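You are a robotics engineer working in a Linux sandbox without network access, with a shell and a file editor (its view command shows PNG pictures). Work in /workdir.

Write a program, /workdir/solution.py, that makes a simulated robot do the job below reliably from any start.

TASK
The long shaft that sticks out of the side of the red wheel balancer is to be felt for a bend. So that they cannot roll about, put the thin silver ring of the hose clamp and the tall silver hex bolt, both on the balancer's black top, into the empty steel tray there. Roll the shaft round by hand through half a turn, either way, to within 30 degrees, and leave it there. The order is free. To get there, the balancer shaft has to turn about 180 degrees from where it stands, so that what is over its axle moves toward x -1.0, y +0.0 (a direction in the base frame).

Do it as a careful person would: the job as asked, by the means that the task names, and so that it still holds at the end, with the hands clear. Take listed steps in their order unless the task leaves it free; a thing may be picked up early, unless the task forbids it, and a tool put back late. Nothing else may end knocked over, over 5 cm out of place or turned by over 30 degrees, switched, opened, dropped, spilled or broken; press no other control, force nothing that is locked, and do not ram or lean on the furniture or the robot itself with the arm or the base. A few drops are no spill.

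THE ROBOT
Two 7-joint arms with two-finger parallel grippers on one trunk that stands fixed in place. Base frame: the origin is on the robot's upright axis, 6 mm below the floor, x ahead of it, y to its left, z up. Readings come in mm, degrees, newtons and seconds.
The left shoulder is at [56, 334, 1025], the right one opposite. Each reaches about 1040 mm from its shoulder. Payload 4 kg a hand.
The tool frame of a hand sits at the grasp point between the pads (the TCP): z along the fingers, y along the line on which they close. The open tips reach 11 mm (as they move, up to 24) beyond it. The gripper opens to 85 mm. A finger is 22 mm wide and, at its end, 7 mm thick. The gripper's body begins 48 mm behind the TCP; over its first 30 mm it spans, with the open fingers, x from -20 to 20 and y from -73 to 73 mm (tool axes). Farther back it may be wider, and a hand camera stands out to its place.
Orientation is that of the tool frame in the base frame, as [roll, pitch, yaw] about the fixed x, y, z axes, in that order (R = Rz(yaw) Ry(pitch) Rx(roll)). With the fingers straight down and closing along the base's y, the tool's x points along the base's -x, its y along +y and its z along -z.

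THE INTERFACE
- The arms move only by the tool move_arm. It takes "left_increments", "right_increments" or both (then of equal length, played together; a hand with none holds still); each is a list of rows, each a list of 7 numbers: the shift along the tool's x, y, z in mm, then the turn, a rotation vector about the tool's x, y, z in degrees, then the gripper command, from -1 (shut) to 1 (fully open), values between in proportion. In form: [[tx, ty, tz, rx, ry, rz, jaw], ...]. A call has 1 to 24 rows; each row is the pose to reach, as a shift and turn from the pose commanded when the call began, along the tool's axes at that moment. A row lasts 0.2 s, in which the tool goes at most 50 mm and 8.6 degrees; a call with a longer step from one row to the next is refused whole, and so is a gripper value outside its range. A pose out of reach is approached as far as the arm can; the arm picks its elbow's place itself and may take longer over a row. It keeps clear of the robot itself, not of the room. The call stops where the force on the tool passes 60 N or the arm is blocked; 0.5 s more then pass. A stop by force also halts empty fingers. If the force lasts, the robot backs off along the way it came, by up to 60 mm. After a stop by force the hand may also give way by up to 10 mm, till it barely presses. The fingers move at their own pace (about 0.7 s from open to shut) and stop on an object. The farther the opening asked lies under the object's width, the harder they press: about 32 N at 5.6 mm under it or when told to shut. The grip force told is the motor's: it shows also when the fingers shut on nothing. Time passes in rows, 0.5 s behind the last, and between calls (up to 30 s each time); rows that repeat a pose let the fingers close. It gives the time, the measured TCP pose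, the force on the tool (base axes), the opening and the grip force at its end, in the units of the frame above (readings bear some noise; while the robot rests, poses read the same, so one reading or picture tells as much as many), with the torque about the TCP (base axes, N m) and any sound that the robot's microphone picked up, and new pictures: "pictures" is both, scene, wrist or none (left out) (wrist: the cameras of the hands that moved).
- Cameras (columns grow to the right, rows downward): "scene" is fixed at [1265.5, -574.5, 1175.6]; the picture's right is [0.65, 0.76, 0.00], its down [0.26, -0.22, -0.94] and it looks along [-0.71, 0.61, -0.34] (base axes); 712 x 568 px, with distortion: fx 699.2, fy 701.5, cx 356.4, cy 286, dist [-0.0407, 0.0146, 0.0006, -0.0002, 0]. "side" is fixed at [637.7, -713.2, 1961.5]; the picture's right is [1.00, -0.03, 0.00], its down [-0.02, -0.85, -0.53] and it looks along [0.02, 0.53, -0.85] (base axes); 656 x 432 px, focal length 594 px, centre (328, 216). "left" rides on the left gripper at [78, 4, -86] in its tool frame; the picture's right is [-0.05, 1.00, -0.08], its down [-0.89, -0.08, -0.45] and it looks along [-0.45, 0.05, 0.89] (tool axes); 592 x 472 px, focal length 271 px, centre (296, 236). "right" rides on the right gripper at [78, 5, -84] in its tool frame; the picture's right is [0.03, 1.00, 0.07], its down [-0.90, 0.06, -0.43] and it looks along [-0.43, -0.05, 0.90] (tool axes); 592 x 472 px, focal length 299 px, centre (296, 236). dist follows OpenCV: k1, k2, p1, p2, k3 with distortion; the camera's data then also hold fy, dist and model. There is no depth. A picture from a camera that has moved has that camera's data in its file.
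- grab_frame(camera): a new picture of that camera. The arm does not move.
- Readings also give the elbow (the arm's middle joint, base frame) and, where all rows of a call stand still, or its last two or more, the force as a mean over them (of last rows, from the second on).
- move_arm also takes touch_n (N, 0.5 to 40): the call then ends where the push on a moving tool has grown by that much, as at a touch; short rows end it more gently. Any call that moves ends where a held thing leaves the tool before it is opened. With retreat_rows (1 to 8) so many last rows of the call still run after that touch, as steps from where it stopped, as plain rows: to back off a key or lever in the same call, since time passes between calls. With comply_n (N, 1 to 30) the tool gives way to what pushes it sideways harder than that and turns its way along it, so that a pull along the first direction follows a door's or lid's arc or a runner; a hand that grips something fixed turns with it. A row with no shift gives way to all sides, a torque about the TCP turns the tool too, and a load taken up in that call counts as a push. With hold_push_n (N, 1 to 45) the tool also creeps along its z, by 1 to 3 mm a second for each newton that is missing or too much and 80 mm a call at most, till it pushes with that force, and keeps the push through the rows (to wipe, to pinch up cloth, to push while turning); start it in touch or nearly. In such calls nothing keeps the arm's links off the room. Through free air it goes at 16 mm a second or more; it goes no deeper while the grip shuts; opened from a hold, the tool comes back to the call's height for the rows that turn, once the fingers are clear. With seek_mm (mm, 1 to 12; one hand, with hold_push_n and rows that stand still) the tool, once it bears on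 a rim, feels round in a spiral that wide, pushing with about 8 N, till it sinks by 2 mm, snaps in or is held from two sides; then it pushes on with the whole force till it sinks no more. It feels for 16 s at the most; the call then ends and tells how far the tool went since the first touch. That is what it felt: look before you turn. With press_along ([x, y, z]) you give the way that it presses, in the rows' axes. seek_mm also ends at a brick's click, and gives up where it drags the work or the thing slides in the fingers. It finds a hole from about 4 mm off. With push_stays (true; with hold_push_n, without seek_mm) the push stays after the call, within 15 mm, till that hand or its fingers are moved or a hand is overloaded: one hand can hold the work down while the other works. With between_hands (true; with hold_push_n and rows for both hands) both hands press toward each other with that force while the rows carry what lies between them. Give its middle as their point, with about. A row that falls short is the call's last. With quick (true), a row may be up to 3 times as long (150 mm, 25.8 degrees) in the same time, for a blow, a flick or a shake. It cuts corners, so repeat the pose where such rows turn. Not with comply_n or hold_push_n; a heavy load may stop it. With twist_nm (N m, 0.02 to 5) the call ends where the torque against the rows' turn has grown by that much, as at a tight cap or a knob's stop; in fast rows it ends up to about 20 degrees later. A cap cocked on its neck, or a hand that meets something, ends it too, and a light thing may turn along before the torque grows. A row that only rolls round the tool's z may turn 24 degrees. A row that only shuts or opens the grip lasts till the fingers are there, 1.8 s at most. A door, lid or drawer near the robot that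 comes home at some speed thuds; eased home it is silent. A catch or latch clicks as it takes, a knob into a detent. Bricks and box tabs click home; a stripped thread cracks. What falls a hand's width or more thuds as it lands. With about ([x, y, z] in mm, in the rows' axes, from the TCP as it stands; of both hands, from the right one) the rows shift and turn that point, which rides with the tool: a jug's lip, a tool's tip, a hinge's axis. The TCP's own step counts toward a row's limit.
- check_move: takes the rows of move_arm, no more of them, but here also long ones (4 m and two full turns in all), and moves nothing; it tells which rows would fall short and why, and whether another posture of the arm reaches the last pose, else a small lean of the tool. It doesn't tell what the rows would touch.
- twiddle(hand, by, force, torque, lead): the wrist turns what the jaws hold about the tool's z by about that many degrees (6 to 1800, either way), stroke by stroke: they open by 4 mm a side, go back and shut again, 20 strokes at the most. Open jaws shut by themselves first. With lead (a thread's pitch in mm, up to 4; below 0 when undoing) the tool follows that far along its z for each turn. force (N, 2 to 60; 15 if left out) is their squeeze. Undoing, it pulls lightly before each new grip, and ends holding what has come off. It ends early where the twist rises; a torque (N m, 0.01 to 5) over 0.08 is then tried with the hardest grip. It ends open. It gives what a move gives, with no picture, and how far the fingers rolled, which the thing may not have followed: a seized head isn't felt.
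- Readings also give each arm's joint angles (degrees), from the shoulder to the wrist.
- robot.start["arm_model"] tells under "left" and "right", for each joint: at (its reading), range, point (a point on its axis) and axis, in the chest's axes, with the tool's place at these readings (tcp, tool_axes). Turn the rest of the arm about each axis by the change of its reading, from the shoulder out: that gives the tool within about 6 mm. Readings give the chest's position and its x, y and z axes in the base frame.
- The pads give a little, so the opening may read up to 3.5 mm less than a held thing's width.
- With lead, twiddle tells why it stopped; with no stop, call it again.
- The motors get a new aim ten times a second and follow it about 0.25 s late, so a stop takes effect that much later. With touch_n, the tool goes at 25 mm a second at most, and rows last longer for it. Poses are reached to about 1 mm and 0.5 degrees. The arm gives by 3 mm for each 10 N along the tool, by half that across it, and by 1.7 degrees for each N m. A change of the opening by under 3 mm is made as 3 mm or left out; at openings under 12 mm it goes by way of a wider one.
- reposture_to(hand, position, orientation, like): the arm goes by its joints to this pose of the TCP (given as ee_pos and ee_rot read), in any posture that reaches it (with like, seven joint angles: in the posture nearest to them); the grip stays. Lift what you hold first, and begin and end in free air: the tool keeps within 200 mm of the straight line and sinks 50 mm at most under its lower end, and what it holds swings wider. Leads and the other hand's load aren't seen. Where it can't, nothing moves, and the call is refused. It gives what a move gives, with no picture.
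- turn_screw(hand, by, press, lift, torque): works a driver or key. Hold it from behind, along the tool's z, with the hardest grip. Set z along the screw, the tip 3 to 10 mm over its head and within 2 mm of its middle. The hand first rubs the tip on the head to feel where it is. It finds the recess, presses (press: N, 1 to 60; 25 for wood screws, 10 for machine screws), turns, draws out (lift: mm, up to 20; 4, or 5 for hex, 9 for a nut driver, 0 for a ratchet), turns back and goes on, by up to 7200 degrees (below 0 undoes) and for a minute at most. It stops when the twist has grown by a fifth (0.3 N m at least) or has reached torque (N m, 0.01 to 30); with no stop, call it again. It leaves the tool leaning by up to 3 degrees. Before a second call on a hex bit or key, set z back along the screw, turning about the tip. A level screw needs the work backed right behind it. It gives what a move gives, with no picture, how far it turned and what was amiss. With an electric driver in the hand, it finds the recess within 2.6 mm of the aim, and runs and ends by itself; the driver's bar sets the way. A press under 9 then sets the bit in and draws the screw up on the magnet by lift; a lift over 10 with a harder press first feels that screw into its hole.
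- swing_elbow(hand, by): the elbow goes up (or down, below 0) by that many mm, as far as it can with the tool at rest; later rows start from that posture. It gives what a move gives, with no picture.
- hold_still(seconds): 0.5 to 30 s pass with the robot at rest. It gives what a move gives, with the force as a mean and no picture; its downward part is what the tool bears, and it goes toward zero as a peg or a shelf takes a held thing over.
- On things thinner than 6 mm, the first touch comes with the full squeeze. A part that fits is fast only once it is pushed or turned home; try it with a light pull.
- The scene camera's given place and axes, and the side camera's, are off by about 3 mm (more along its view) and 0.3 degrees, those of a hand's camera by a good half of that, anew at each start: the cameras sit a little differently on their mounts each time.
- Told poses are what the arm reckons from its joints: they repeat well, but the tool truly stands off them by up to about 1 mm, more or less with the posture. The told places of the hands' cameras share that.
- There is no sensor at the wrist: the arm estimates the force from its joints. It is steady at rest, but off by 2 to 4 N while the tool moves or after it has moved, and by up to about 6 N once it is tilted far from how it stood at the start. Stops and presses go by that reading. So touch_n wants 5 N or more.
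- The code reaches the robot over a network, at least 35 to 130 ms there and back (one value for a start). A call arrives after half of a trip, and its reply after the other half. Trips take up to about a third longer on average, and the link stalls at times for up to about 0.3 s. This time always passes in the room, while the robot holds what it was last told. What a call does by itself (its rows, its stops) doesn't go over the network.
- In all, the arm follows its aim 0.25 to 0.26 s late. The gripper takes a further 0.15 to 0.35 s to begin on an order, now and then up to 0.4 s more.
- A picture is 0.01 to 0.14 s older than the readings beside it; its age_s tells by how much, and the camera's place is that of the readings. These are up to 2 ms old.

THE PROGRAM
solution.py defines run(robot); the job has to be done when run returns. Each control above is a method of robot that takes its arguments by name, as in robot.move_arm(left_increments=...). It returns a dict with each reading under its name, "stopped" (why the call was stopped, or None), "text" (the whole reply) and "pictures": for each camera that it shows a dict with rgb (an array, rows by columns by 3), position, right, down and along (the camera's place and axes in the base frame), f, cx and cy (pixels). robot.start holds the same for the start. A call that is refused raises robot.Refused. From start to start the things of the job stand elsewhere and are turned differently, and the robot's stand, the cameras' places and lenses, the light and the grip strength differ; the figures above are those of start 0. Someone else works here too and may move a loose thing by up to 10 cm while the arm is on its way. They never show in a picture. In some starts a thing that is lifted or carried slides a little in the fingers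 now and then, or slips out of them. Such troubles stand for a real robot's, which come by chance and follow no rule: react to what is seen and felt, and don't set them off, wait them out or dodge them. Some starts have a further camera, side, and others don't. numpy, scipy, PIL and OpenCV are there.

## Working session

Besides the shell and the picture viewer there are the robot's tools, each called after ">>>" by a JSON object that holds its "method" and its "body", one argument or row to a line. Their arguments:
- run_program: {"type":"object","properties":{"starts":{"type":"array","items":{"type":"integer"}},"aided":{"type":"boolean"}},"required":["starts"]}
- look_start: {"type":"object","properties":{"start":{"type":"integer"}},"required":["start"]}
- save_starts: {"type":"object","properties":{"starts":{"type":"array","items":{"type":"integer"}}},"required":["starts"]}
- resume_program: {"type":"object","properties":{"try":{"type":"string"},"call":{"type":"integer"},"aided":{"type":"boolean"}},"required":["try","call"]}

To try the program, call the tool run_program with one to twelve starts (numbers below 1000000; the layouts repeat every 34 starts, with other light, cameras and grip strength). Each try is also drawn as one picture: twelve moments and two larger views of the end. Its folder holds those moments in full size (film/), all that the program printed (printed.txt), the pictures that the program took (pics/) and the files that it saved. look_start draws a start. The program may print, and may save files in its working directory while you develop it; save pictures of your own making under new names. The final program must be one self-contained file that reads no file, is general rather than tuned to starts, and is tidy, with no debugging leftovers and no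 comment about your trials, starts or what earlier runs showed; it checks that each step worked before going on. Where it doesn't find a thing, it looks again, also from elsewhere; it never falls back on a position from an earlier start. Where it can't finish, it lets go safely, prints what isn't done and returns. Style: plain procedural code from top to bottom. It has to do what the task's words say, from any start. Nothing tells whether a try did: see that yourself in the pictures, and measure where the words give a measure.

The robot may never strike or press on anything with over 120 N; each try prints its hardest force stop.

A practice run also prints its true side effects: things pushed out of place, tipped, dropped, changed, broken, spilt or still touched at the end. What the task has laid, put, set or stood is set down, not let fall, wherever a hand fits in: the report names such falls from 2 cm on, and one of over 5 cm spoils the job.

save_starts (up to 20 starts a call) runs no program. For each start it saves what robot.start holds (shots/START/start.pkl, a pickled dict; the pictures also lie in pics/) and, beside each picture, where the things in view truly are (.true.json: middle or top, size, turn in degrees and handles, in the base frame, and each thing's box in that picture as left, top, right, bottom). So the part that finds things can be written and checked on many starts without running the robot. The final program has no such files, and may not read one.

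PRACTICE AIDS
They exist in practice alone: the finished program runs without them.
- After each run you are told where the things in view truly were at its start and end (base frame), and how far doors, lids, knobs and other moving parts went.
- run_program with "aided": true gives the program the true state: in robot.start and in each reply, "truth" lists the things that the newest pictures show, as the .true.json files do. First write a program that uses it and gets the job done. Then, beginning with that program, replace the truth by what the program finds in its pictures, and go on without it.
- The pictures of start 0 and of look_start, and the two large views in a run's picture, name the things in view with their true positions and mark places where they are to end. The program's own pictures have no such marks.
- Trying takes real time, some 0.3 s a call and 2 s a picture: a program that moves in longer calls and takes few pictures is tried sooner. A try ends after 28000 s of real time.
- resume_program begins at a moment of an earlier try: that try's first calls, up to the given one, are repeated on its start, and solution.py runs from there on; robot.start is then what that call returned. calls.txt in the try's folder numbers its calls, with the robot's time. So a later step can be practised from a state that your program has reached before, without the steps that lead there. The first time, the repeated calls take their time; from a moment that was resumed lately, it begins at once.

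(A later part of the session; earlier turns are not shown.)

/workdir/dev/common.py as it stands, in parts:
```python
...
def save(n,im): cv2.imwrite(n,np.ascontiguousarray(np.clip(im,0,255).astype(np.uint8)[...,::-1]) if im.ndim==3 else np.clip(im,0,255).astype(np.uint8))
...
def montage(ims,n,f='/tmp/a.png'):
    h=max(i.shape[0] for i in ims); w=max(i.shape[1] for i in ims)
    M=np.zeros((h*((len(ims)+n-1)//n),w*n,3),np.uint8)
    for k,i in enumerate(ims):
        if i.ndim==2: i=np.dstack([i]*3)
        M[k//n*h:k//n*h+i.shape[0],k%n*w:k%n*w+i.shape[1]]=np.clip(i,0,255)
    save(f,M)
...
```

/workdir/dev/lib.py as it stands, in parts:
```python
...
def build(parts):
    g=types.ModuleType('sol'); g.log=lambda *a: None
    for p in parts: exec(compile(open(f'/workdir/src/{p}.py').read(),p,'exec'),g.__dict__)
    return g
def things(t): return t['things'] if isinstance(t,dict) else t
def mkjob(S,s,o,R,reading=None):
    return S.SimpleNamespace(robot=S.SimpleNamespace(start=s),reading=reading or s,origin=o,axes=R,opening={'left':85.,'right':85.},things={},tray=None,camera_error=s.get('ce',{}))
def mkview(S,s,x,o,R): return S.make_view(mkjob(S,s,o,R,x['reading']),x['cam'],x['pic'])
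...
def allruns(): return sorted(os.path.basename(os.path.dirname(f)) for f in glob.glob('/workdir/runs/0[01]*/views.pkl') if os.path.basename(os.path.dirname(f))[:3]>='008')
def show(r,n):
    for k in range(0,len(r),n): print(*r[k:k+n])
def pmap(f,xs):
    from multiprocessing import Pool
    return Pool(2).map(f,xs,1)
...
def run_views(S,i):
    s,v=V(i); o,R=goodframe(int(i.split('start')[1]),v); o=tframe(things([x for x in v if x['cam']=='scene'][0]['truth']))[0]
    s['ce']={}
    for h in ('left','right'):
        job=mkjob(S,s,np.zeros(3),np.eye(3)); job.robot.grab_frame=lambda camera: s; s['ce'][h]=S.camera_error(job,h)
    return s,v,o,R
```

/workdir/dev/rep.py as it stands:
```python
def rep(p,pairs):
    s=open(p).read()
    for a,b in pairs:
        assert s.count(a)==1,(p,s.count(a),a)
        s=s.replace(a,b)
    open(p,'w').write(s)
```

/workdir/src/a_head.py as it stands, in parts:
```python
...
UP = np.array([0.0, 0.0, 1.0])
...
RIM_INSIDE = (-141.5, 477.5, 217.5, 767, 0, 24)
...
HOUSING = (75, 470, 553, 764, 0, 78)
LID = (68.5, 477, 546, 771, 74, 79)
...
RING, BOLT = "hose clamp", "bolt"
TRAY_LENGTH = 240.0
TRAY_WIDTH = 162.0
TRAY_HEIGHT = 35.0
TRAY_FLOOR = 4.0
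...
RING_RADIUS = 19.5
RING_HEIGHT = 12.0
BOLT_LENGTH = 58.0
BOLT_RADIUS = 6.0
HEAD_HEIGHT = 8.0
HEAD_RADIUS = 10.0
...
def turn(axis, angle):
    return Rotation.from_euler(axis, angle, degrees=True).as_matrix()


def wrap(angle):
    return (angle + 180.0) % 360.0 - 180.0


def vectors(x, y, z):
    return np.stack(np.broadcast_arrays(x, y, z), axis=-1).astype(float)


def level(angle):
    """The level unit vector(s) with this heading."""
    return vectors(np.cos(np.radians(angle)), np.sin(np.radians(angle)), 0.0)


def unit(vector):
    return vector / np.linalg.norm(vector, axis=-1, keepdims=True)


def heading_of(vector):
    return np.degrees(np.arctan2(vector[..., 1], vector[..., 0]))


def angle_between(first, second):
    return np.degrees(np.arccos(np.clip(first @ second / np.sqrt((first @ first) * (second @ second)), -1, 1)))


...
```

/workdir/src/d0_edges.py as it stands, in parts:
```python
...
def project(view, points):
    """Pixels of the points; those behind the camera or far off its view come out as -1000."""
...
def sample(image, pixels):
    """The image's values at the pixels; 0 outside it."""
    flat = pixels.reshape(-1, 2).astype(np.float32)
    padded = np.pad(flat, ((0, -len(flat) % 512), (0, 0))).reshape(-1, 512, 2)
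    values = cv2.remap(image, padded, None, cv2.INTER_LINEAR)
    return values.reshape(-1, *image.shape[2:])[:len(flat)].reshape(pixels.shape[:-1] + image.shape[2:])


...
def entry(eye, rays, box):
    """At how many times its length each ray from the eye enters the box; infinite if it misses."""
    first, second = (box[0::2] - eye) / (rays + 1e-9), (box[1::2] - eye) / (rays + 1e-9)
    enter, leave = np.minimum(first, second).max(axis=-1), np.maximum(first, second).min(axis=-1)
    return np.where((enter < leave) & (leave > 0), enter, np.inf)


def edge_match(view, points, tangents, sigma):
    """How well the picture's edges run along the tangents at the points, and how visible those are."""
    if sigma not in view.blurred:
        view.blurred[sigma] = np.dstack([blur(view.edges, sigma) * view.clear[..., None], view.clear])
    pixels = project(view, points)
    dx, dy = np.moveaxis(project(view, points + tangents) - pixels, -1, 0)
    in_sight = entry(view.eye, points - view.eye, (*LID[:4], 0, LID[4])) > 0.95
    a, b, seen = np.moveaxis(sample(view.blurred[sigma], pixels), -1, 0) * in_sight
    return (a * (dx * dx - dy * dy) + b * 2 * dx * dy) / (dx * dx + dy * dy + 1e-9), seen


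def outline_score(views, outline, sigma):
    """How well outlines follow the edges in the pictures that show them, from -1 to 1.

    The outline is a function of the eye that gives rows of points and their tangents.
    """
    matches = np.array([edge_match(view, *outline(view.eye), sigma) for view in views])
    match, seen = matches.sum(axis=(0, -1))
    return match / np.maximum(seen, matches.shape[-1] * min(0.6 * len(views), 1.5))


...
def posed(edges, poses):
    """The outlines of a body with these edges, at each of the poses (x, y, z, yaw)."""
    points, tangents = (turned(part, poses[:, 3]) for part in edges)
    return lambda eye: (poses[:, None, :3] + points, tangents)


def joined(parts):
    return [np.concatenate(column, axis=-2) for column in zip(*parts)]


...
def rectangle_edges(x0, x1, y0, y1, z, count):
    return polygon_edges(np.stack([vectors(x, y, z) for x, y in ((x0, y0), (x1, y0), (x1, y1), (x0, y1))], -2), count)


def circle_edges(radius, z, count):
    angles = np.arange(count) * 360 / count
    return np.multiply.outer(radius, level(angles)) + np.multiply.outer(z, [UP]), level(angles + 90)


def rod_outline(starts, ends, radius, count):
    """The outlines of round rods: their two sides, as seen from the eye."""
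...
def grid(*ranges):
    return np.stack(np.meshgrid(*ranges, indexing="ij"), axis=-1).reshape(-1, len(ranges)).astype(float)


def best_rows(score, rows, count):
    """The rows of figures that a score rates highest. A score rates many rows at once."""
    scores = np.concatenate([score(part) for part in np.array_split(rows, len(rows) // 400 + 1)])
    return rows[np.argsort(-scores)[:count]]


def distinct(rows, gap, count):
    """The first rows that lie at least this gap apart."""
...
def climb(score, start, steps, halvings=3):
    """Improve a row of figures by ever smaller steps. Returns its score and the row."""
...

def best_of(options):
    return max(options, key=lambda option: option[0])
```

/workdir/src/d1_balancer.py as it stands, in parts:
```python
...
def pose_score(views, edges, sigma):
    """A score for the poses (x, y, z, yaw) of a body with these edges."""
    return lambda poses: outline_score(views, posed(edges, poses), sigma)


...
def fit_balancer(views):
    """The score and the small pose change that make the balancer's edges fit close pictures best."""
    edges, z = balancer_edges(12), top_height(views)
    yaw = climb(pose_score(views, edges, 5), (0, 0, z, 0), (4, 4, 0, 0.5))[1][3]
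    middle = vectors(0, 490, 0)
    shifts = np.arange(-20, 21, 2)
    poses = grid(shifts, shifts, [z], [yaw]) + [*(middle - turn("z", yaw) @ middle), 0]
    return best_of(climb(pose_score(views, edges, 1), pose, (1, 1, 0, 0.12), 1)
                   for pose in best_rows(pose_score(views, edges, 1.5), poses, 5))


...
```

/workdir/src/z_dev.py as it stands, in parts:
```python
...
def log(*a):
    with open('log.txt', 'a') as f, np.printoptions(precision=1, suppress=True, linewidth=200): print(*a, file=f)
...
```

```bash
cd /workdir/dev && export OMP_NUM_THREADS=1 && python3 - <<'E'
from rep import rep
rep('../src/d0_edges.py',[("def outline_score(views, outline, sigma):","def outline_score(views, outline, sigma, least_views=1.0):"),("matches.shape[-1] * min(0.6 * len(views), 1.5))","least_views * matches.shape[-1])")])
E
cat > ../src/d2_things.py <<'E'
# ---------------------------------------------------------------- finding the things

def places_on_top(spacing, margin, *more, near=None):
    """Rows (x, y, more figures) all over the top, or just round a place on it."""
    x0, x1, y0, y1 = RIM_INSIDE[:4]
    rows = grid(np.arange(x0 + margin, x1 - margin, spacing), np.arange(y0 + margin, y1 - margin, spacing), *more)
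    rows = rows[(rows[:, 0] < HOUSING[0]) | (rows[:, 1] < HOUSING[2])]
    return rows if near is None else rows[np.linalg.norm(rows[:, :2] - near[:2], axis=1) < 130]


def tray_score(views, sigma):
    """A score for trays (x, y, height, yaw, length, width) by their upper rim."""
    def score(rows):
        x, y = rows[:, 4] / 2, rows[:, 5] / 2
        odd_size = (np.abs(rows[:, [2, 4, 5]] / (TRAY_HEIGHT, TRAY_LENGTH, TRAY_WIDTH) - 1) > 0.13).any(axis=1)
        return outline_score(views, posed(rectangle_edges(-x, x, -y, y, 0, 5 if sigma > 3 else 9), rows), sigma) - odd_size
    return score


def find_tray(views):
    rows = places_on_top(12, 70, [TRAY_HEIGHT], range(0, 180, 6), [TRAY_LENGTH], [TRAY_WIDTH])
    fits = [climb(tray_score(views, 3), row, (4, 4, 0, 1.5, 8, 8), 1)
            for row in distinct(best_rows(tray_score(views, 8), rows, 300), 20, 6)]
    score, row = best_of(climb(tray_score(views, 1), row, (1, 1, 1, 0.4, 2, 2), 1) for _, row in sorted(fits, key=lambda fit: -fit[0])[:3])
    x, y, height, yaw, length, width = row
    return SimpleNamespace(score=score, place=vectors(x, y, 0), yaw=yaw, length=length, width=width, height=height)


def ring_score(views, sigma):
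    """A score for rings (x, y, height of their top, radius)."""
    return lambda rows: outline_score(views, posed(circle_edges(rows[:, 3], 0, 20), rows * (1, 1, 1, 0)), sigma, 1.5)


def standing_bolt_score(views, sigma):
    """A score for bolts (x, y, z, length) that stand on their heads."""
    def score(rows):
        feet, length = rows * (1, 1, 1, 0), rows[:, 3]
        outlines = [posed(circle_edges(HEAD_RADIUS, HEAD_HEIGHT, 12), feet),
                    posed(circle_edges(BOLT_RADIUS - 0.7, length, 10), feet),
                    rod_outline(feet[:, :3] + 16 * UP, feet[:, :3] + 52 * UP, BOLT_RADIUS - 0.3, 4)]
        return np.mean([outline_score(views, outline, sigma, 1.5) for outline in outlines], axis=0)
    return score


E
cat > t7.py <<'E'
from lib import *
S=build(['a_head','b_move','d0_edges','d1_balancer','d2_things'])
def tru(xs,n,o,R):
    out=[]
    for x in xs:
        for t in things(x['truth'] or []):
            if n in t['name']: out.append(((np.array(t['centre'])-o)@R,t['yaw']-S.heading_of(R[:,0]),t))
    return out
def one(i):
    s,v,o,R=run_views(S,i); t=time.time(); W=[mkview(S,s,x,o,R) for x in v[3:10]]
    T=S.find_tray(W); p,yaw,x=tru(v[3:10],'tray',o,R)[-1]
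    out='%s %.2f %s %.0fs'%(i[9:],T.score,np.round([*(T.place-p)[:2],S.wrap(2*(T.yaw-yaw))/2,*(np.array([T.length,T.width,T.height])-x['size'])]).astype(int),time.time()-t)
    for n,f,more,st in (('clamp',S.ring_score,([12],[19.5]),(1,1,1,.5)),('bolt',S.standing_bolt_score,([0],[58]),(1,1,0,1))):
        t=time.time(); c=S.distinct(S.best_rows(f(W,2),S.places_on_top(4,12,*more),300),12,8)
        c=sorted((S.climb(f(W,1),r,st,1) for r in c),key=lambda a:-a[0]); p,yaw,x=tru(v[3:10],n,o,R)[-1]
        if n=='clamp': p=p-4*S.level(yaw)
        sec=max([0]+[a for a,r in c if np.linalg.norm(r[:2]-c[0][1][:2])>8])
        out+=' | %.2f %.2f %s %.0fs'%(c[0][0],sec,np.round([*(c[0][1][:2]-p[:2]),c[0][1][2]-x['size'][2]*(n=='clamp'),c[0][1][3]-(x['size'][1]/2 if n=='clamp' else x['size'][2])],1),time.time()-t)
    return out
if __name__=='__main__': show(pmap(one,allruns()),1)
E
python3 t7.py
```

```text
70 0.84 [ 2 -2  0  0 -2 -2] 2s | 0.77 0.42 [ 2.2 -2.2 -3.  -0.8] 1s | 0.53 0.25 [-0.7 -3.7  0.   4.5] 1s
75 0.84 [ 2  0  0  1 -3 -2] 3s | 0.76 0.33 [ 1.8  0.7  0.  -0.2] 1s | 0.49 0.20 [ 0.8 -0.5  0.   1. ] 1s
84 0.84 [-1 -1  0  1  1 -2] 3s | 0.74 0.32 [ 1.2 -0.  -1.  -0.8] 1s | 0.44 0.22 [-0.2 -1.4  0.   0. ] 1s
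92 0.83 [ 2  0  0  1 -3 -2] 3s | 0.73 0.39 [ 1.1 -0.2 -2.  -2. ] 1s | 0.32 0.20 [-1.9 -1.4  0.  -0.5] 1s
97 0.80 [-1 -1  0  0 -2 -2] 3s | 0.78 0.24 [-1.3 -2.  -3.  -1.2] 1s | 0.47 0.29 [-1.7 -0.9  0.  -1.5] 1s
102 0.85 [ 0  1  0  1 -3 -2] 3s | 0.75 0.30 [-0.3  1.5 -1.  -1.5] 1s | 0.44 0.26 [-1.4  0.9  0.  -1. ] 1s
103 0.84 [ 0  0  0 -3  0 -2] 3s | 0.83 0.37 [-0.8 -0.6 -1.5 -1.5] 1s | 0.35 0.24 [-2.1  0.1  0.  -0.5] 1s
104 0.84 [ 2 -2  0  0 -2 -1] 3s | 0.79 0.30 [ 0.7 -2.2 -1.5 -2. ] 1s | 0.43 0.30 [-0.2 -2.7  0.   3.5] 1s
105 0.85 [ 0  2  0 -3  0 -3] 3s | 0.82 0.31 [-1.8  0.8  0.5 -2. ] 1s | 0.38 0.23 [-1.5  0.9  0.  -3. ] 1s
106 0.82 [ 0  0  0  0 -3 -2] 3s | 0.76 0.30 [-1.2  1.3 -0.5 -1. ] 1s | 0.47 0.23 [-1.1  0.4  0.  -1. ] 1s
107 0.86 [ 0  1  0  1  0 -2] 3s | 0.73 0.33 [ 0.1  1.8 -0.5 -1.8] 1s | 0.49 0.24 [-1.2  0.5  0.   1. ] 1s
108 0.86 [ 1  0  0  0 -2 -2] 3s | 0.79 0.36 [ 0.8  0.1 -0.5 -1.8] 1s | 0.48 0.25 [ 0.5 -0.4  0.   0.5] 1s
109 0.76 [-1 -1  0 -1 -4 -2] 2s | 0.71 0.27 [-3.2 -2.3 -1.  -0.8] 1s | 0.43 0.20 [-2.2 -1.   0.  -1.5] 1s
110 0.71 [-4 -9  0 19  0 -2] 3s | 0.79 0.38 [-2.2  0.6 -1.  -1.5] 1s | 0.45 0.23 [-1.6  0.4  0.  -2. ] 1s
111 0.84 [-1  0  0  0 -3 -2] 3s | 0.79 0.41 [-0.2  0.2 -0.5 -1.2] 1s | 0.45 0.19 [-0.9 -0.4  0.   0. ] 1s
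126 0.85 [-1  0  0  0 -3 -2] 3s | 0.81 0.42 [-1.3  0.3 -1.5 -1.8] 1s | 0.35 0.31 [-2.9  0.1  0.   0.5] 1s
135 0.83 [ 1  1  0  1 -3 -2] 3s | 0.72 0.29 [-0.7 -0.1  0.  -2. ] 1s | 0.47 0.22 [-1.5 -1.   0.   3.5] 1s
105 0.85 [ 0  2  0 -3  0 -3] 3s | 0.81 0.33 [-1.8  0.8  0.  -2. ] 1s | 0.40 0.25 [-2.   1.4  0.  -1.5] 1s
108 0.86 [ 1  0  0  0 -2 -1] 3s | 0.75 0.35 [ 1.8  0.6 -1.  -0.5] 1s | 0.46 0.25 [ 0.5 -0.4  0.   0. ] 1s
115 0.82 [ 0  0  0  1 -3 -2] 3s | 0.76 0.35 [ 1.  -0.5  1.  -1.2] 1s | 0.46 0.28 [-1.   0.2  0.  -0.5] 1s
120 0.87 [ 1  1  0  1 -3 -2] 3s | 0.83 0.45 [-0.5  1.4 -2.  -2. ] 1s | 0.51 0.25 [-0.3  1.1  0.   0. ] 1s
127 0.81 [-2  1  0 -1 -3 -2] 3s | 0.74 0.23 [-2.2 -0.2 -1.  -1.2] 1s | 0.44 0.27 [-1.5 -0.2  0.  -2.5] 1s
129 0.87 [ 0  1  0  1 -3 -2] 2s | 0.74 0.27 [ 0.3  0.3 -1.  -0.8] 1s | 0.50 0.21 [-2.4  0.3  0.   1. ] 1s
132 0.87 [-1 -1  0  0 -2 -2] 3s | 0.81 0.45 [-1.   0.8 -1.5 -0.5] 1s | 0.43 0.19 [-1.1 -0.   0.  -0.5] 1s
134 0.87 [ 0  0  0  2 -3 -2] 2s | 0.76 0.32 [-0.1  0.4 -1.  -1.2] 1s | 0.51 0.25 [-1.1  0.   0.  -0.5] 1s
```

```bash
cd /workdir/dev && export OMP_NUM_THREADS=1 && cat > v2.py <<'E'
from t7 import *
ims=[]
def crop(w,p,n=220,mm=100):
    u=S.project(w,p); k=n/(mm*w.focal[0]/((p-w.eye)@w.axes[:,2]))
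    return cv2.warpAffine((w.rgb/255)**.8*255,np.array([[k,0,n/2-k*u[0]],[0,k,n/2-k*u[1]]]),(n,n),flags=cv2.INTER_CUBIC)
if __name__=='__main__':
  for i in sys.argv[1:]:
    s,v,o,R=run_views(S,i); row=[]
    for x in v[3:]:
        for p,yaw,t in tru([x],'bolt',o,R):
            w=mkview(S,s,x,o,R)
            if S.sample(w.clear,S.project(w,p))>0 and (t['tilt']>30 or i[9:] not in('75','120','2','13')): row.append(crop(w,p))
    print(i,t,len(row)); ims+=[row[k] for k in np.linspace(0,len(row)-1,8).astype(int)]
  montage(ims,8)
E
python3 v2.py 009_start126 008_start92 008_start70 008_start75 010_start120
```

```text
009_start126 {'name': 'M12 x 50 hex bolt', 'centre': [632.0, 348.0, 798.0], 'size': [22.0, 19.0, 58.0], 'yaw': -60.0, 'tilt': 0, 'foot_top_z': [769.0, 827.0]} 9
008_start92 {'name': 'M12 x 50 hex bolt', 'centre': [630.0, 346.0, 798.0], 'size': [22.0, 19.0, 58.0], 'yaw': -60.0, 'tilt': 0, 'foot_top_z': [769.0, 827.0]} 11
008_start70 {'name': 'M12 x 50 hex bolt', 'centre': [422.0, -584.0, 797.0], 'size': [22.0, 19.0, 58.0], 'yaw': 162.0, 'tilt': 0, 'foot_top_z': [768.0, 826.0]} 9
008_start75 {'name': 'M12 x 50 hex bolt', 'centre': [795.0, 415.0, 765.0], 'size': [22.0, 19.0, 58.0], 'yaw': -116.0, 'tilt': 95, 'foot_top_z': [749.0, 781.0]} 54
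010_start120 {'name': 'M12 x 50 hex bolt', 'centre': [992.0, 132.0, 763.0], 'size': [22.0, 19.0, 58.0], 'yaw': -99.0, 'tilt': 95, 'foot_top_z': [746.0, 779.0]} 42
```

View /tmp/a.png

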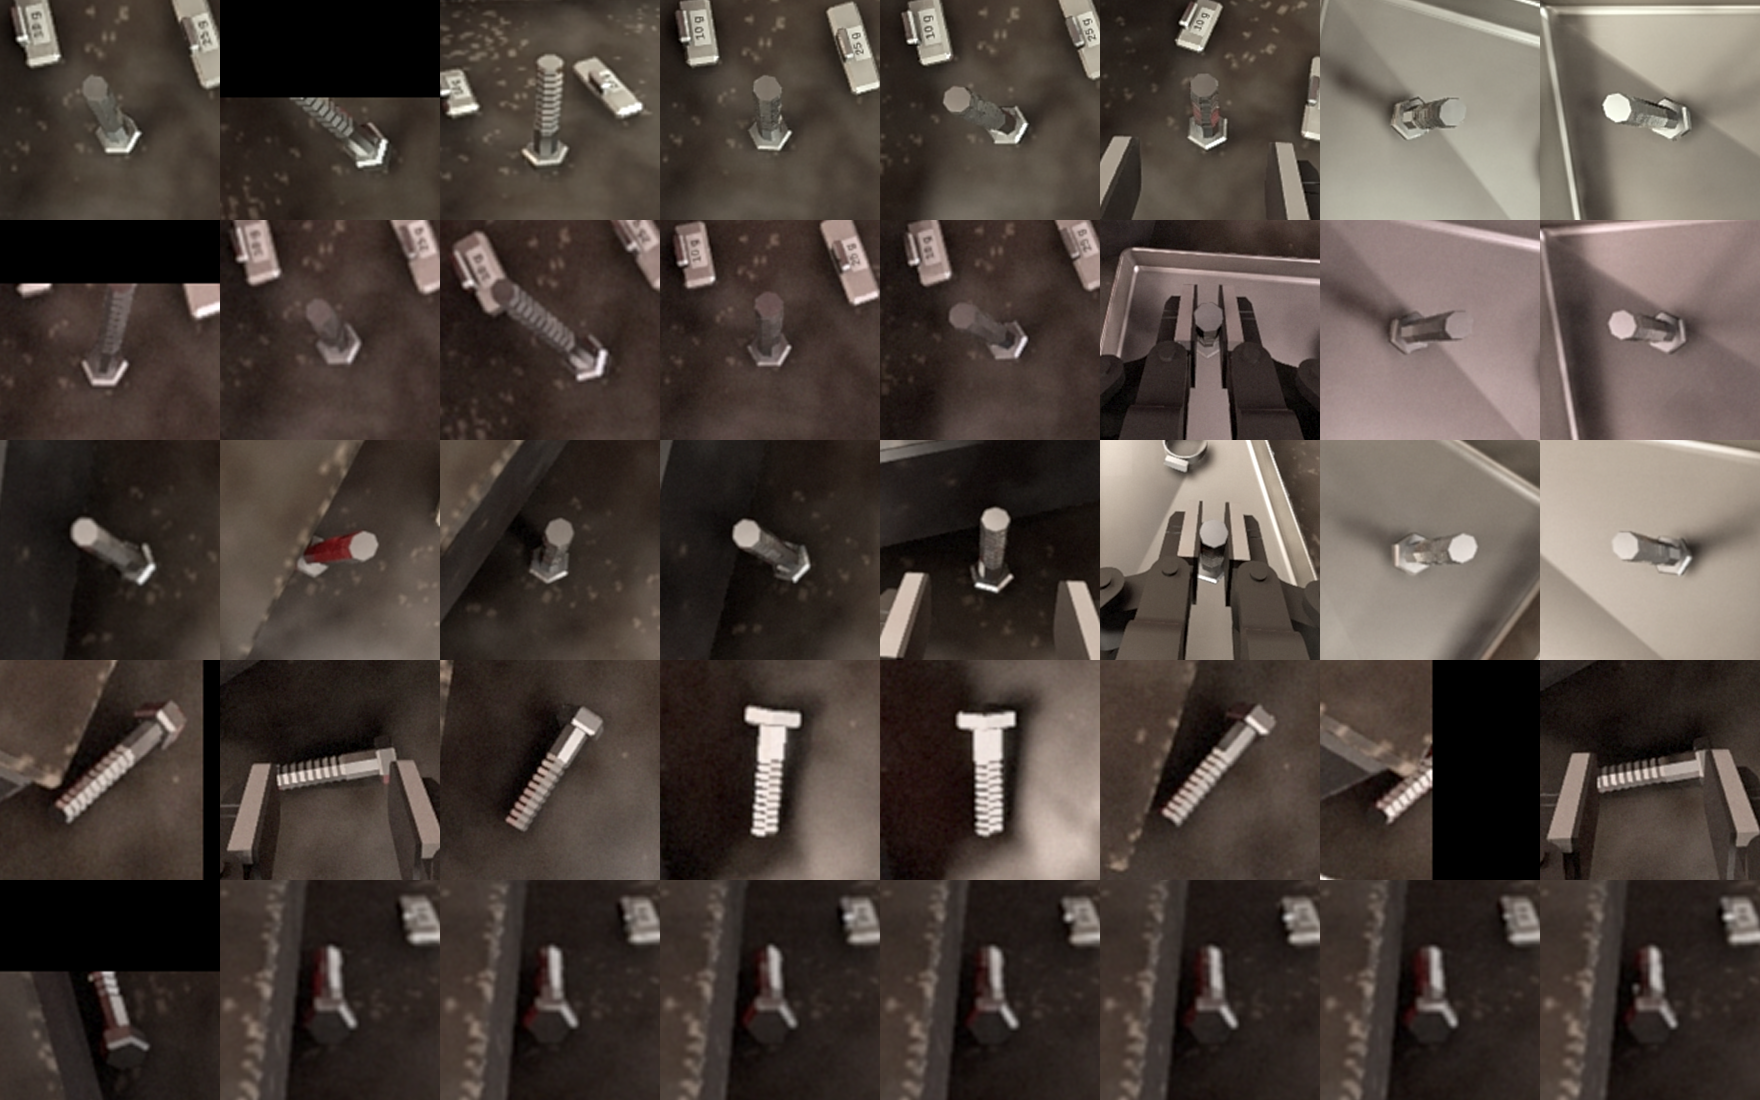

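```bash
cd /workdir/dev && export OMP_NUM_THREADS=1 && python3 - <<'E'
s=open('../src/d2_things.py').read()
s=s[:s.index('def standing_bolt_score')]+'''def arcs_outline(feet, axles, stations, radius, spans):
    """The outlines of circles round the bolts' axles, as far as they show.

    That is the first span to each side of the eye where the tip points toward it, else the second.
    """
    def outline(eye):
        side = unit(np.cross(axles, eye - feet))[:, None]
        front = np.cross(side, axles[:, None])
        span = np.where(((eye - feet) * axles).sum(axis=1) > stations[0], *spans)
        angles = np.radians(np.linspace(-span, span, 10 // len(stations), axis=1))[..., None]
        arc = feet[:, None] + radius * (np.cos(angles) * front + np.sin(angles) * side)
        return joined([(arc + station * axles[:, None], np.cos(angles) * side - np.sin(angles) * front)
                       for station in stations])
    return outline


def bolt_parts(views, sigma, upright, rows):
    axles = np.zeros((len(rows), 3)) + UP if upright else level(rows[:, 3]) - 0.08 * UP
    feet = rows[:, :3] if upright else rows[:, :3] + 8 * UP - BOLT_LENGTH / 2 * axles
    outlines = [arcs_outline(feet, axles, [0.5], HEAD_RADIUS, (60, 160)),
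                arcs_outline(feet, axles, [HEAD_HEIGHT - 0.5], HEAD_RADIUS, (110, 70)),
                arcs_outline(feet, axles, [BOLT_LENGTH], BOLT_RADIUS - 0.7, (160, 60)),
                arcs_outline(feet, axles, range(26, 55, 7), BOLT_RADIUS, (12, 12)),
                rod_outline(feet + 16 * axles, feet + 52 * axles, BOLT_RADIUS - 0.5, 5)]
    return np.array([outline_score(views, outline, sigma, 1.5) for outline in outlines])


def bolt_score(views, sigma, upright):
    """A score for bolts (x, y, z, yaw) that stand on their heads or lie: head, tip, thread and sides must all show."""
    def score(rows):
        p = bolt_parts(views, sigma, upright, rows)
        p = np.array([p[1] if upright else (p[0] + p[1]) / 2, *p[2:]])
        return np.sqrt(np.maximum(p + 0.05, 0)).mean(axis=0) ** 2
    return score


'''
open('../src/d2_things.py','w').write(s)
E
cat > t8.py <<'E'
from t7 import *
def groups(v):
    G=[]; k=0
    while k<len(v):
        n=7 if 'survey' in v[k]['who'] else 3 if 'look_closely' in v[k]['who'] else 0
        if n:
            g=[x for x in v[k:k+n] if x['who']==v[k]['who']]; G.append(g); k+=len(g)
        else: k+=1
    return G
def one(i):
    s,v,o,R=run_views(S,i); out=[]; done=[]
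    for g in groups(v):
        T=tru(g,'bolt',o,R)
        if not T: continue
        p,yaw,x=T[-1]; W=[mkview(S,s,y,o,R) for y in g]; up=x['tilt']<30
        if len(g)<7 and sum(S.sample(w.clear,S.project(w,p))>0 and S.angle_between(p-w.eye,w.axes[:,2])<35 for w in W)<3: continue
        key=(len(g),*np.round(p/20))
        if key in done: continue
        done.append(key); t=time.time(); z=4*(p[2]>31 if up else 0); r=[int(i[9:]),len(g),up,z]
        for u in (True,False):
            f=lambda sg: S.bolt_score(W,sg,u)
            c=S.distinct(S.best_rows(f(2),S.places_on_top(4 if u else 6,10,[z],[0] if u else range(0,360,20),near=None if len(g)==7 else p),300),15,10)
            c=sorted((S.climb(f(1),r,(1,1,0,0 if u else 3),1) for r in c),key=lambda a:-a[0])
            near=[a for a in c if np.linalg.norm(a[1][:2]-p[:2])<6 and u==up]
            r+=[max([0]+[a[0] for a in c if not any(a is b for b in near)])]
            if u==up: e=[near[0][0],*(near[0][1]-np.r_[p,0])[:2],*S.bolt_parts(W,1,u,near[0][1][None])[:,0]] if near else [0]*8
        out.append(r+e+[time.time()-t])
    return out
if __name__=='__main__':
    np.set_printoptions(precision=2,suppress=True,linewidth=150,threshold=99999)
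    A=np.array(sum(pmap(one,sys.argv[1:] or allruns()),[])); np.save('/tmp/A.npy',A)
    A=A[np.argsort(A[:,6]-np.maximum(A[:,4],A[:,5]))]; print(len(A)); print(A[:25]); print(A[A[:,2]==0]); B=A[A[:,2]==1]; print(B.min(0),B.mean(0),B.max(0),sep='\n')
E
python3 t8.py
```

```text
80
[[ 75.     7.     0.     0.     0.28   0.33   0.     0.     0.     0.     0.     0.     0.     0.    18.31]
 [105.     7.     0.     0.     0.25   0.32   0.     0.     0.     0.     0.     0.     0.     0.    18.01]
 [120.     7.     0.     0.     0.23   0.27   0.     0.     0.     0.     0.     0.     0.     0.    17.63]
 [105.     7.     1.     0.     0.25   0.35   0.29  -2.96   1.44   0.52   0.43   0.55  -0.14   0.41  19.37]
 [108.     7.     1.     4.     0.22   0.31   0.25   0.59  -0.53   0.38   0.41   0.32  -0.13   0.49  18.36]
 [105.     7.     1.     0.     0.22   0.32   0.28  -2.96   0.94   0.57   0.38   0.53  -0.14   0.45  19.29]
 [110.     3.     1.     4.     0.17   0.28   0.26  -1.74   0.4    0.4    0.34   0.43  -0.09   0.46   2.03]
 [120.     7.     1.     0.     0.26   0.36   0.35  -0.32   0.56   0.5    0.47   0.6   -0.15   0.63  17.96]
 [ 92.     3.     1.     0.     0.2    0.27   0.26  -0.93   0.63   0.4    0.51   0.49  -0.13   0.28   1.97]
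 [ 84.     7.     1.     0.     0.22   0.32   0.32  -0.17  -1.41   0.45   0.53   0.56  -0.19   0.45  18.6 ]
 [105.     3.     1.     0.     0.2    0.32   0.31  -2.96   0.94   0.44   0.47   0.58  -0.04   0.36   2.08]
 [ 97.     3.     1.     4.     0.14   0.24   0.24  -0.58  -0.52   0.4    0.36   0.38  -0.17   0.4    2.23]
 [135.     7.     1.     0.     0.22   0.32   0.32  -0.96   0.46   0.27   0.42   0.54  -0.1    0.58  18.71]
 [108.     3.     1.     4.     0.15   0.24   0.25   0.59  -0.03   0.35   0.39   0.39  -0.15   0.4    2.16]
 [ 84.     3.     1.     0.     0.16   0.28   0.3   -0.17  -0.91   0.52   0.47   0.54  -0.22   0.42   2.2 ]
 [102.     7.     1.     0.     0.23   0.28   0.3   -1.9    1.4    0.31   0.5    0.64  -0.1    0.33  18.53]
 [132.     3.     1.     4.     0.14   0.27   0.29  -2.57  -0.45   0.29   0.36   0.38  -0.02   0.45   2.26]
 [111.     3.     1.     4.     0.15   0.34   0.36  -2.02  -0.65   0.33   0.37   0.54   0.04   0.41   2.1 ]
 [108.     3.     1.     4.     0.16   0.26   0.28   0.6   -0.67   0.37   0.38   0.26  -0.     0.41   2.25]
 [109.     3.     1.     4.     0.14   0.24   0.26  -2.15   0.26   0.35   0.31   0.39  -0.03   0.35   2.29]
 [ 92.     7.     1.     0.     0.21   0.29   0.32  -1.93  -1.87   0.2    0.53   0.3    0.03   0.35  17.99]
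 [105.     3.     1.     0.     0.18   0.32   0.35  -2.96   0.94   0.52   0.49   0.52   0.02   0.33   2.19]
 [126.     7.     1.     0.     0.29   0.35   0.39  -2.43   0.13   0.35   0.55   0.35   0.17   0.35  19.01]
 [134.     3.     1.     4.     0.2    0.24   0.28  -1.15  -0.51   0.49   0.36   0.58  -0.19   0.4    2.13]
 [120.     3.     0.     0.     0.17   0.27   0.31   2.1   -0.01   0.31   0.24   0.6   -0.34   0.69   1.57]]
[[ 75.     7.     0.     0.     0.28   0.33   0.     0.     0.     0.     0.     0.     0.     0.    18.31]
 [105.     7.     0.     0.     0.25   0.32   0.     0.     0.     0.     0.     0.     0.     0.    18.01]
 [120.     7.     0.     0.     0.23   0.27   0.     0.     0.     0.     0.     0.     0.     0.    17.63]
 [120.     3.     0.     0.     0.17   0.27   0.31   2.1   -0.01   0.31   0.24   0.6   -0.34   0.69   1.57]
 [ 75.     7.     0.     0.     0.18   0.31   0.42   0.29   0.16   0.4    0.22   0.35   0.17   0.77  17.92]
 [ 75.     3.     0.     0.     0.19   0.29   0.56  -0.12   0.2    0.59   0.26   0.56   0.48   0.59   1.89]
 [ 75.     3.     0.     0.     0.18   0.27   0.57  -0.21   0.16   0.59   0.22   0.57   0.48   0.65   1.8 ]]
[70.    3.    1.    0.    0.13  0.18  0.24 -3.18 -3.69  0.09  0.3   0.26 -0.22  0.26  1.52]
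[108.9    4.42   1.     1.26   0.19   0.27   0.35  -1.16  -0.09   0.41   0.46   0.53  -0.02   0.43   7.84]
[135.     7.     1.     4.     0.29   0.36   0.47   0.82   1.44   0.62   0.61   0.79   0.24   0.7   19.37]
```

```bash
cd /workdir/dev && export OMP_NUM_THREADS=1 && python3 - <<'E'
from rep import rep
rep('../src/d0_edges.py',[('''def edge_match(view, points, tangents, sigma):''','''def past_housing(view, points):
    return entry(view.eye, points - view.eye, (*LID[:4], 0, LID[4])) > 0.95


def visible(view, points):
    return sample(view.clear, project(view, points)) * past_housing(view, points)


def edge_match(view, points, tangents, sigma):'''),
('''    in_sight = entry(view.eye, points - view.eye, (*LID[:4], 0, LID[4])) > 0.95
''',''),("* in_sight","* past_housing(view, points)"),
('''def best_of(options):''','''def refine(score, rows, steps):
    """The best that a climb from any of these rows reaches."""
    return best_of(climb(score, row, steps, 1) for row in rows)


def best_of(options):''')])
rep('../src/d1_balancer.py',[('''    return best_of(climb(pose_score(views, edges, 1), pose, (1, 1, 0, 0.12), 1)
                   for pose in best_rows(pose_score(views, edges, 1.5), poses, 5))
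''','''    return refine(pose_score(views, edges, 1), best_rows(pose_score(views, edges, 1.5), poses, 5), (1, 1, 0, 0.12))
''')])
E
cat > ../src/d2_things.py <<'E'
# ---------------------------------------------------------------- finding the things

def over_tray(tray, places):
    x, y, _ = np.abs((places - tray.place) @ turn("z", tray.yaw)).T
    return (x < tray.length / 2) & (y < tray.width / 2)


def in_tray(tray, thing):
    return bool(tray and thing and over_tray(tray, thing.place))


def resting_places(tray, near, spacing, *more):
    """Rows (x, y, z, more figures) on the top and on the tray's floor: everywhere, or just near a place."""
    x0, x1, y0, y1 = RIM_INSIDE[:4]
    rows = grid(np.arange(x0 + 8, x1 - 6, spacing), np.arange(y0 + 8, y1 - 6, spacing), [0], *more)
    rows = rows[(rows[:, 0] < HOUSING[0] - 6) | (rows[:, 1] < HOUSING[2] - 6)]
    if tray:
        rows[:, 2] = TRAY_FLOOR * over_tray(tray, rows[:, :3])
    return rows if near is None else rows[np.linalg.norm(rows[:, :3] - near, axis=1) < 120]


def tray_score(views, sigma):
    """A score for trays (x, y, height, yaw, length, width), by their upper rim."""
    def score(rows):
        x, y = rows[:, 4] / 2, rows[:, 5] / 2
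        odd_size = np.abs(rows[:, [2, 4, 5]] / (TRAY_HEIGHT, TRAY_LENGTH, TRAY_WIDTH) - 1).max(axis=1) > 0.13
        return outline_score(views, posed(rectangle_edges(-x, x, -y, y, 0, 7), rows), sigma) - odd_size
    return score


def find_tray(views):
    rows = resting_places(None, None, 12, range(0, 180, 6), [TRAY_LENGTH], [TRAY_WIDTH])
    rows[:, 2] = TRAY_HEIGHT
    fits = []
    for row in distinct(best_rows(tray_score(views, 8), rows, 300), 20, 4):
        row = climb(tray_score(views, 3), row, (4, 4, 0, 1.5, 8, 8), 1)[1]
        for side in range(4):
            outward = np.array([*level(row[3] + 90 * side) / 2, 0, 1 - side % 2, side % 2])
            row = best_rows(tray_score(views, 1), row + np.outer(np.arange(-30, 31), outward), 1)[0]
        fits.append(row)
    score, (x, y, height, yaw, length, width) = refine(tray_score(views, 1), fits, (1, 1, 1, 0.4, 2, 2))
    log('# tray', score, x, y, height, yaw, length, width)
    if score < 0.6:
        return None
    return SimpleNamespace(name="tray", place=vectors(x, y, 0), yaw=yaw, length=length, width=width, height=height)


def ring_score(views, sigma):
    """A score for rings (x, y, z, radius), by their upper edge."""
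    def score(rows):
        outline = posed(circle_edges(rows[:, 3] - 1, RING_HEIGHT - 1, 20), rows * (1, 1, 1, 0))
        return outline_score(views, outline, sigma) - (np.abs(rows[:, 3] / RING_RADIUS - 1) > 0.2)
    return score


def find_ring(job, views, near):
    rows = best_rows(ring_score(views, 2), resting_places(job.tray, near, 4, [RING_RADIUS]), 300)
    score, (x, y, z, radius) = refine(ring_score(views, 1), distinct(rows, 12, 8), (1, 1, 1, 0.5))
    log('# ring', score, x, y, z, radius)
    if score < 0.52:
        return None
    screw = rectangle_edges(radius + 1, radius + 7, -9, 9, RING_HEIGHT - 3, 5)
    yaw = best_rows(pose_score(views, screw, 1), grid([x], [y], [z], range(0, 360, 3)), 1)[0, 3]
    return SimpleNamespace(name=RING, place=vectors(x, y, 0), yaw=yaw, radius=radius, score=score)


def arc_outline(feet, axles, station, radius, spans):
    """The outlines of a circle round each bolt's axle, as far as it shows.

    That is by the first span to either side where the bolt points toward the eye, else by the second.
    """
    def outline(eye):
        side = unit(np.cross(axles, eye - feet))[:, None]
        front = np.cross(side, axles[:, None])
        span = np.where(((eye - feet) * axles).sum(axis=1) > station, *spans)
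        angles = np.radians(np.linspace(-span, span, 8, axis=1))[..., None]
        return ((feet + station * axles)[:, None] + radius * (np.cos(angles) * front + np.sin(angles) * side),
                np.cos(angles) * side - np.sin(angles) * front)
    return outline


def bolt_outlines(rows, upright):
    """The outlines of the sides, the head's two faces, the tip and the thread of bolts (x, y, z, yaw)."""
    axles = np.zeros((len(rows), 3)) + UP if upright else level(rows[:, 3]) - 0.08 * UP
    feet = rows[:, :3] if upright else rows[:, :3] + 8 * UP - BOLT_LENGTH / 2 * axles
    return [rod_outline(feet + 16 * axles, feet + 52 * axles, BOLT_RADIUS - 0.5, 4),
            arc_outline(feet, axles, 0.5, HEAD_RADIUS, (60, 155)),
            arc_outline(feet, axles, HEAD_HEIGHT - 0.5, HEAD_RADIUS, (110, 70)),
            arc_outline(feet, axles, BOLT_LENGTH, BOLT_RADIUS - 0.7, (155, 60)),
            *(arc_outline(feet, axles, station, BOLT_RADIUS, (15, 15)) for station in (30, 39, 48))]


def bolt_score(views, sigma, upright, parts=slice(4)):
    """A score for bolts that stand on their heads, or that lie. It is high only if all these parts show."""
    def score(rows):
        scores = [outline_score(views, outline, sigma, min(1.5, len(views)))
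                  for outline in bolt_outlines(rows, upright)[parts]]
        return np.sqrt(np.maximum(scores, 0)).mean(axis=0) ** 2
    return score


E
cat > t9.py <<'E'
from t8 import *
def one(i):
    s,v,o,R=run_views(S,i); out=[]; done=[]; job=mkjob(S,s,o,R); outr=[]; outt=[]
    for g in groups(v):
        W=[mkview(S,s,y,o,R) for y in g]
        if len(g)==7 and len(outt)<2:
            job.tray=T=S.find_tray(W); p,yaw,x=tru(g,'tray',o,R)[-1]
            outt.append([int(i[9:]),*(T.place-p)[:2],S.wrap(2*(T.yaw-yaw))/2,*(np.array([T.length,T.width,T.height])-x['size'])] if T else [int(i[9:])]+[99]*6)
        for n in ('bolt','clamp'):
            T=tru(g,n,o,R)
            if not T: continue
            p,yaw,x=T[-1];up=x['tilt']<30
            if len(g)<7 and sum(S.sample(w.clear,S.project(w,p))>0 and S.angle_between(p-w.eye,w.axes[:,2])<35 for w in W)<3: continue
            key=(n,len(g),*np.round(p/20))
            if key in done: continue
            done.append(key); near=None if len(g)==7 else p
            if n=='clamp':
                r=S.find_ring(job,W,near)
                outr.append([int(i[9:]),len(g),S.in_tray(job.tray,r),r.score,*(r.place+4*S.level(yaw)-p)[:2],S.wrap(r.yaw-yaw),r.radius-x['size'][1]/2] if r else [int(i[9:]),len(g),0,0,0,0,0,np.linalg.norm(T[0][0]-p)]); continue
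            f=lambda sg: S.bolt_score(W,sg,True)
            c=S.distinct(S.best_rows(f(2),S.resting_places(job.tray,near,4,[0]),300),12,8)
            c=sorted((S.climb(f(1),r,(1,1,0,0),1) for r in c),key=lambda a:-a[0])
            near=[a for a in c if np.linalg.norm(a[1][:2]-p[:2])<6 and up]
            out.append([int(i[9:]),len(g),up,job.tray and S.over_tray(job.tray,p) or 0,near[0][0] if near else 0,max([0]+[a[0] for a in c if not any(a is b for b in near)])])
    return out,outr,outt
if __name__=='__main__':
    np.set_printoptions(precision=2,suppress=True,linewidth=150,threshold=99999)
    A,B,C=(np.array(sum(x,[])) for x in zip(*pmap(one,sys.argv[1:] or allruns())))
    print(len(A)); print(A[np.argsort(A[:,4]-A[:,5])][:16]); print(np.sort(A[:,4]),np.sort(A[:,5])[-10:])
    print(B[np.argsort(B[:,3])][:6]); print(B[np.argsort(-abs(B[:,6]))][:8]); print(B.mean(0),B.std(0)); print(C.min(0),C.max(0))
E
python3 t9.py
```

```text
80
[[ 75.     7.     0.     0.     0.     0.31]
 [ 75.     7.     0.     0.     0.     0.25]
 [120.     7.     0.     0.     0.     0.22]
 [105.     7.     0.     1.     0.     0.2 ]
 [ 75.     3.     0.     0.     0.     0.19]
 [ 75.     3.     0.     0.     0.     0.18]
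 [120.     3.     0.     0.     0.     0.15]
 [126.     7.     1.     0.     0.41   0.32]
 [104.     7.     1.     0.     0.41   0.29]
 [108.     7.     1.     1.     0.4    0.28]
 [127.     7.     1.     0.     0.47   0.34]
 [103.     7.     1.     0.     0.4    0.26]
 [115.     7.     1.     0.     0.47   0.33]
 [ 92.     7.     1.     0.     0.39   0.23]
 [ 70.     3.     1.     1.     0.36   0.18]
 [135.     7.     1.     0.     0.43   0.25]]
[0.   0.   0.   0.   0.   0.   0.   0.35 0.36 0.36 0.38 0.38 0.38 0.38 0.39 0.39 0.4  0.4  0.41 0.41 0.41 0.41 0.41 0.41 0.42 0.42 0.42 0.43 0.43
 0.43 0.43 0.43 0.43 0.44 0.44 0.44 0.45 0.46 0.46 0.47 0.47 0.47 0.47 0.47 0.48 0.48 0.48 0.48 0.48 0.49 0.49 0.5  0.5  0.5  0.5  0.51 0.51 0.51
 0.51 0.51 0.51 0.51 0.52 0.52 0.52 0.52 0.52 0.53 0.54 0.55 0.55 0.55 0.56 0.56 0.56 0.56 0.57 0.57 0.57 0.58] [0.26 0.28 0.28 0.28 0.29 0.29 0.31 0.32 0.33 0.34]
[[135.     3.     1.     0.59   0.27   0.14   7.5    0.25]
 [105.     7.     1.     0.6   -0.16   1.4    3.53   0.25]
 [ 97.     3.     1.     0.6   -1.07  -1.22   0.45   0.  ]
 [ 75.     7.     1.     0.6    1.13   0.74  -0.65   0.25]
 [106.     3.     1.     0.63   0.05   0.33   2.61   0.  ]
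 [129.     3.     1.     0.64  -0.93   1.29   4.73   0.  ]]
[[107.     3.     1.     0.65  -0.07   1.06   9.51   0.25]
 [129.     7.     0.     0.74   0.35   0.33   8.73   0.25]
 [135.     3.     1.     0.59   0.27   0.14   7.5    0.25]
 [ 75.     7.     0.     0.76   1.34  -0.34   7.35   0.5 ]
 [127.     3.     1.     0.67  -1.56   1.18   7.32   0.25]
 [127.     3.     0.     0.86  -1.67   0.3    7.32  -0.25]
 [126.     3.     1.     0.68  -1.74   0.22   6.69   0.  ]
 [107.     7.     0.     0.73   0.13   1.82   6.51  -0.75]]
[108.73   4.45   0.31   0.78  -0.42   0.06   1.84  -0.22] [17.62  1.92  0.46  0.08  1.1   0.92  3.05  0.52]
[70.   -2.19 -1.89 -0.57 -3.   -4.   -3.  ] [135.     1.82   2.13   0.44   2.     1.    -0.5 ]
```

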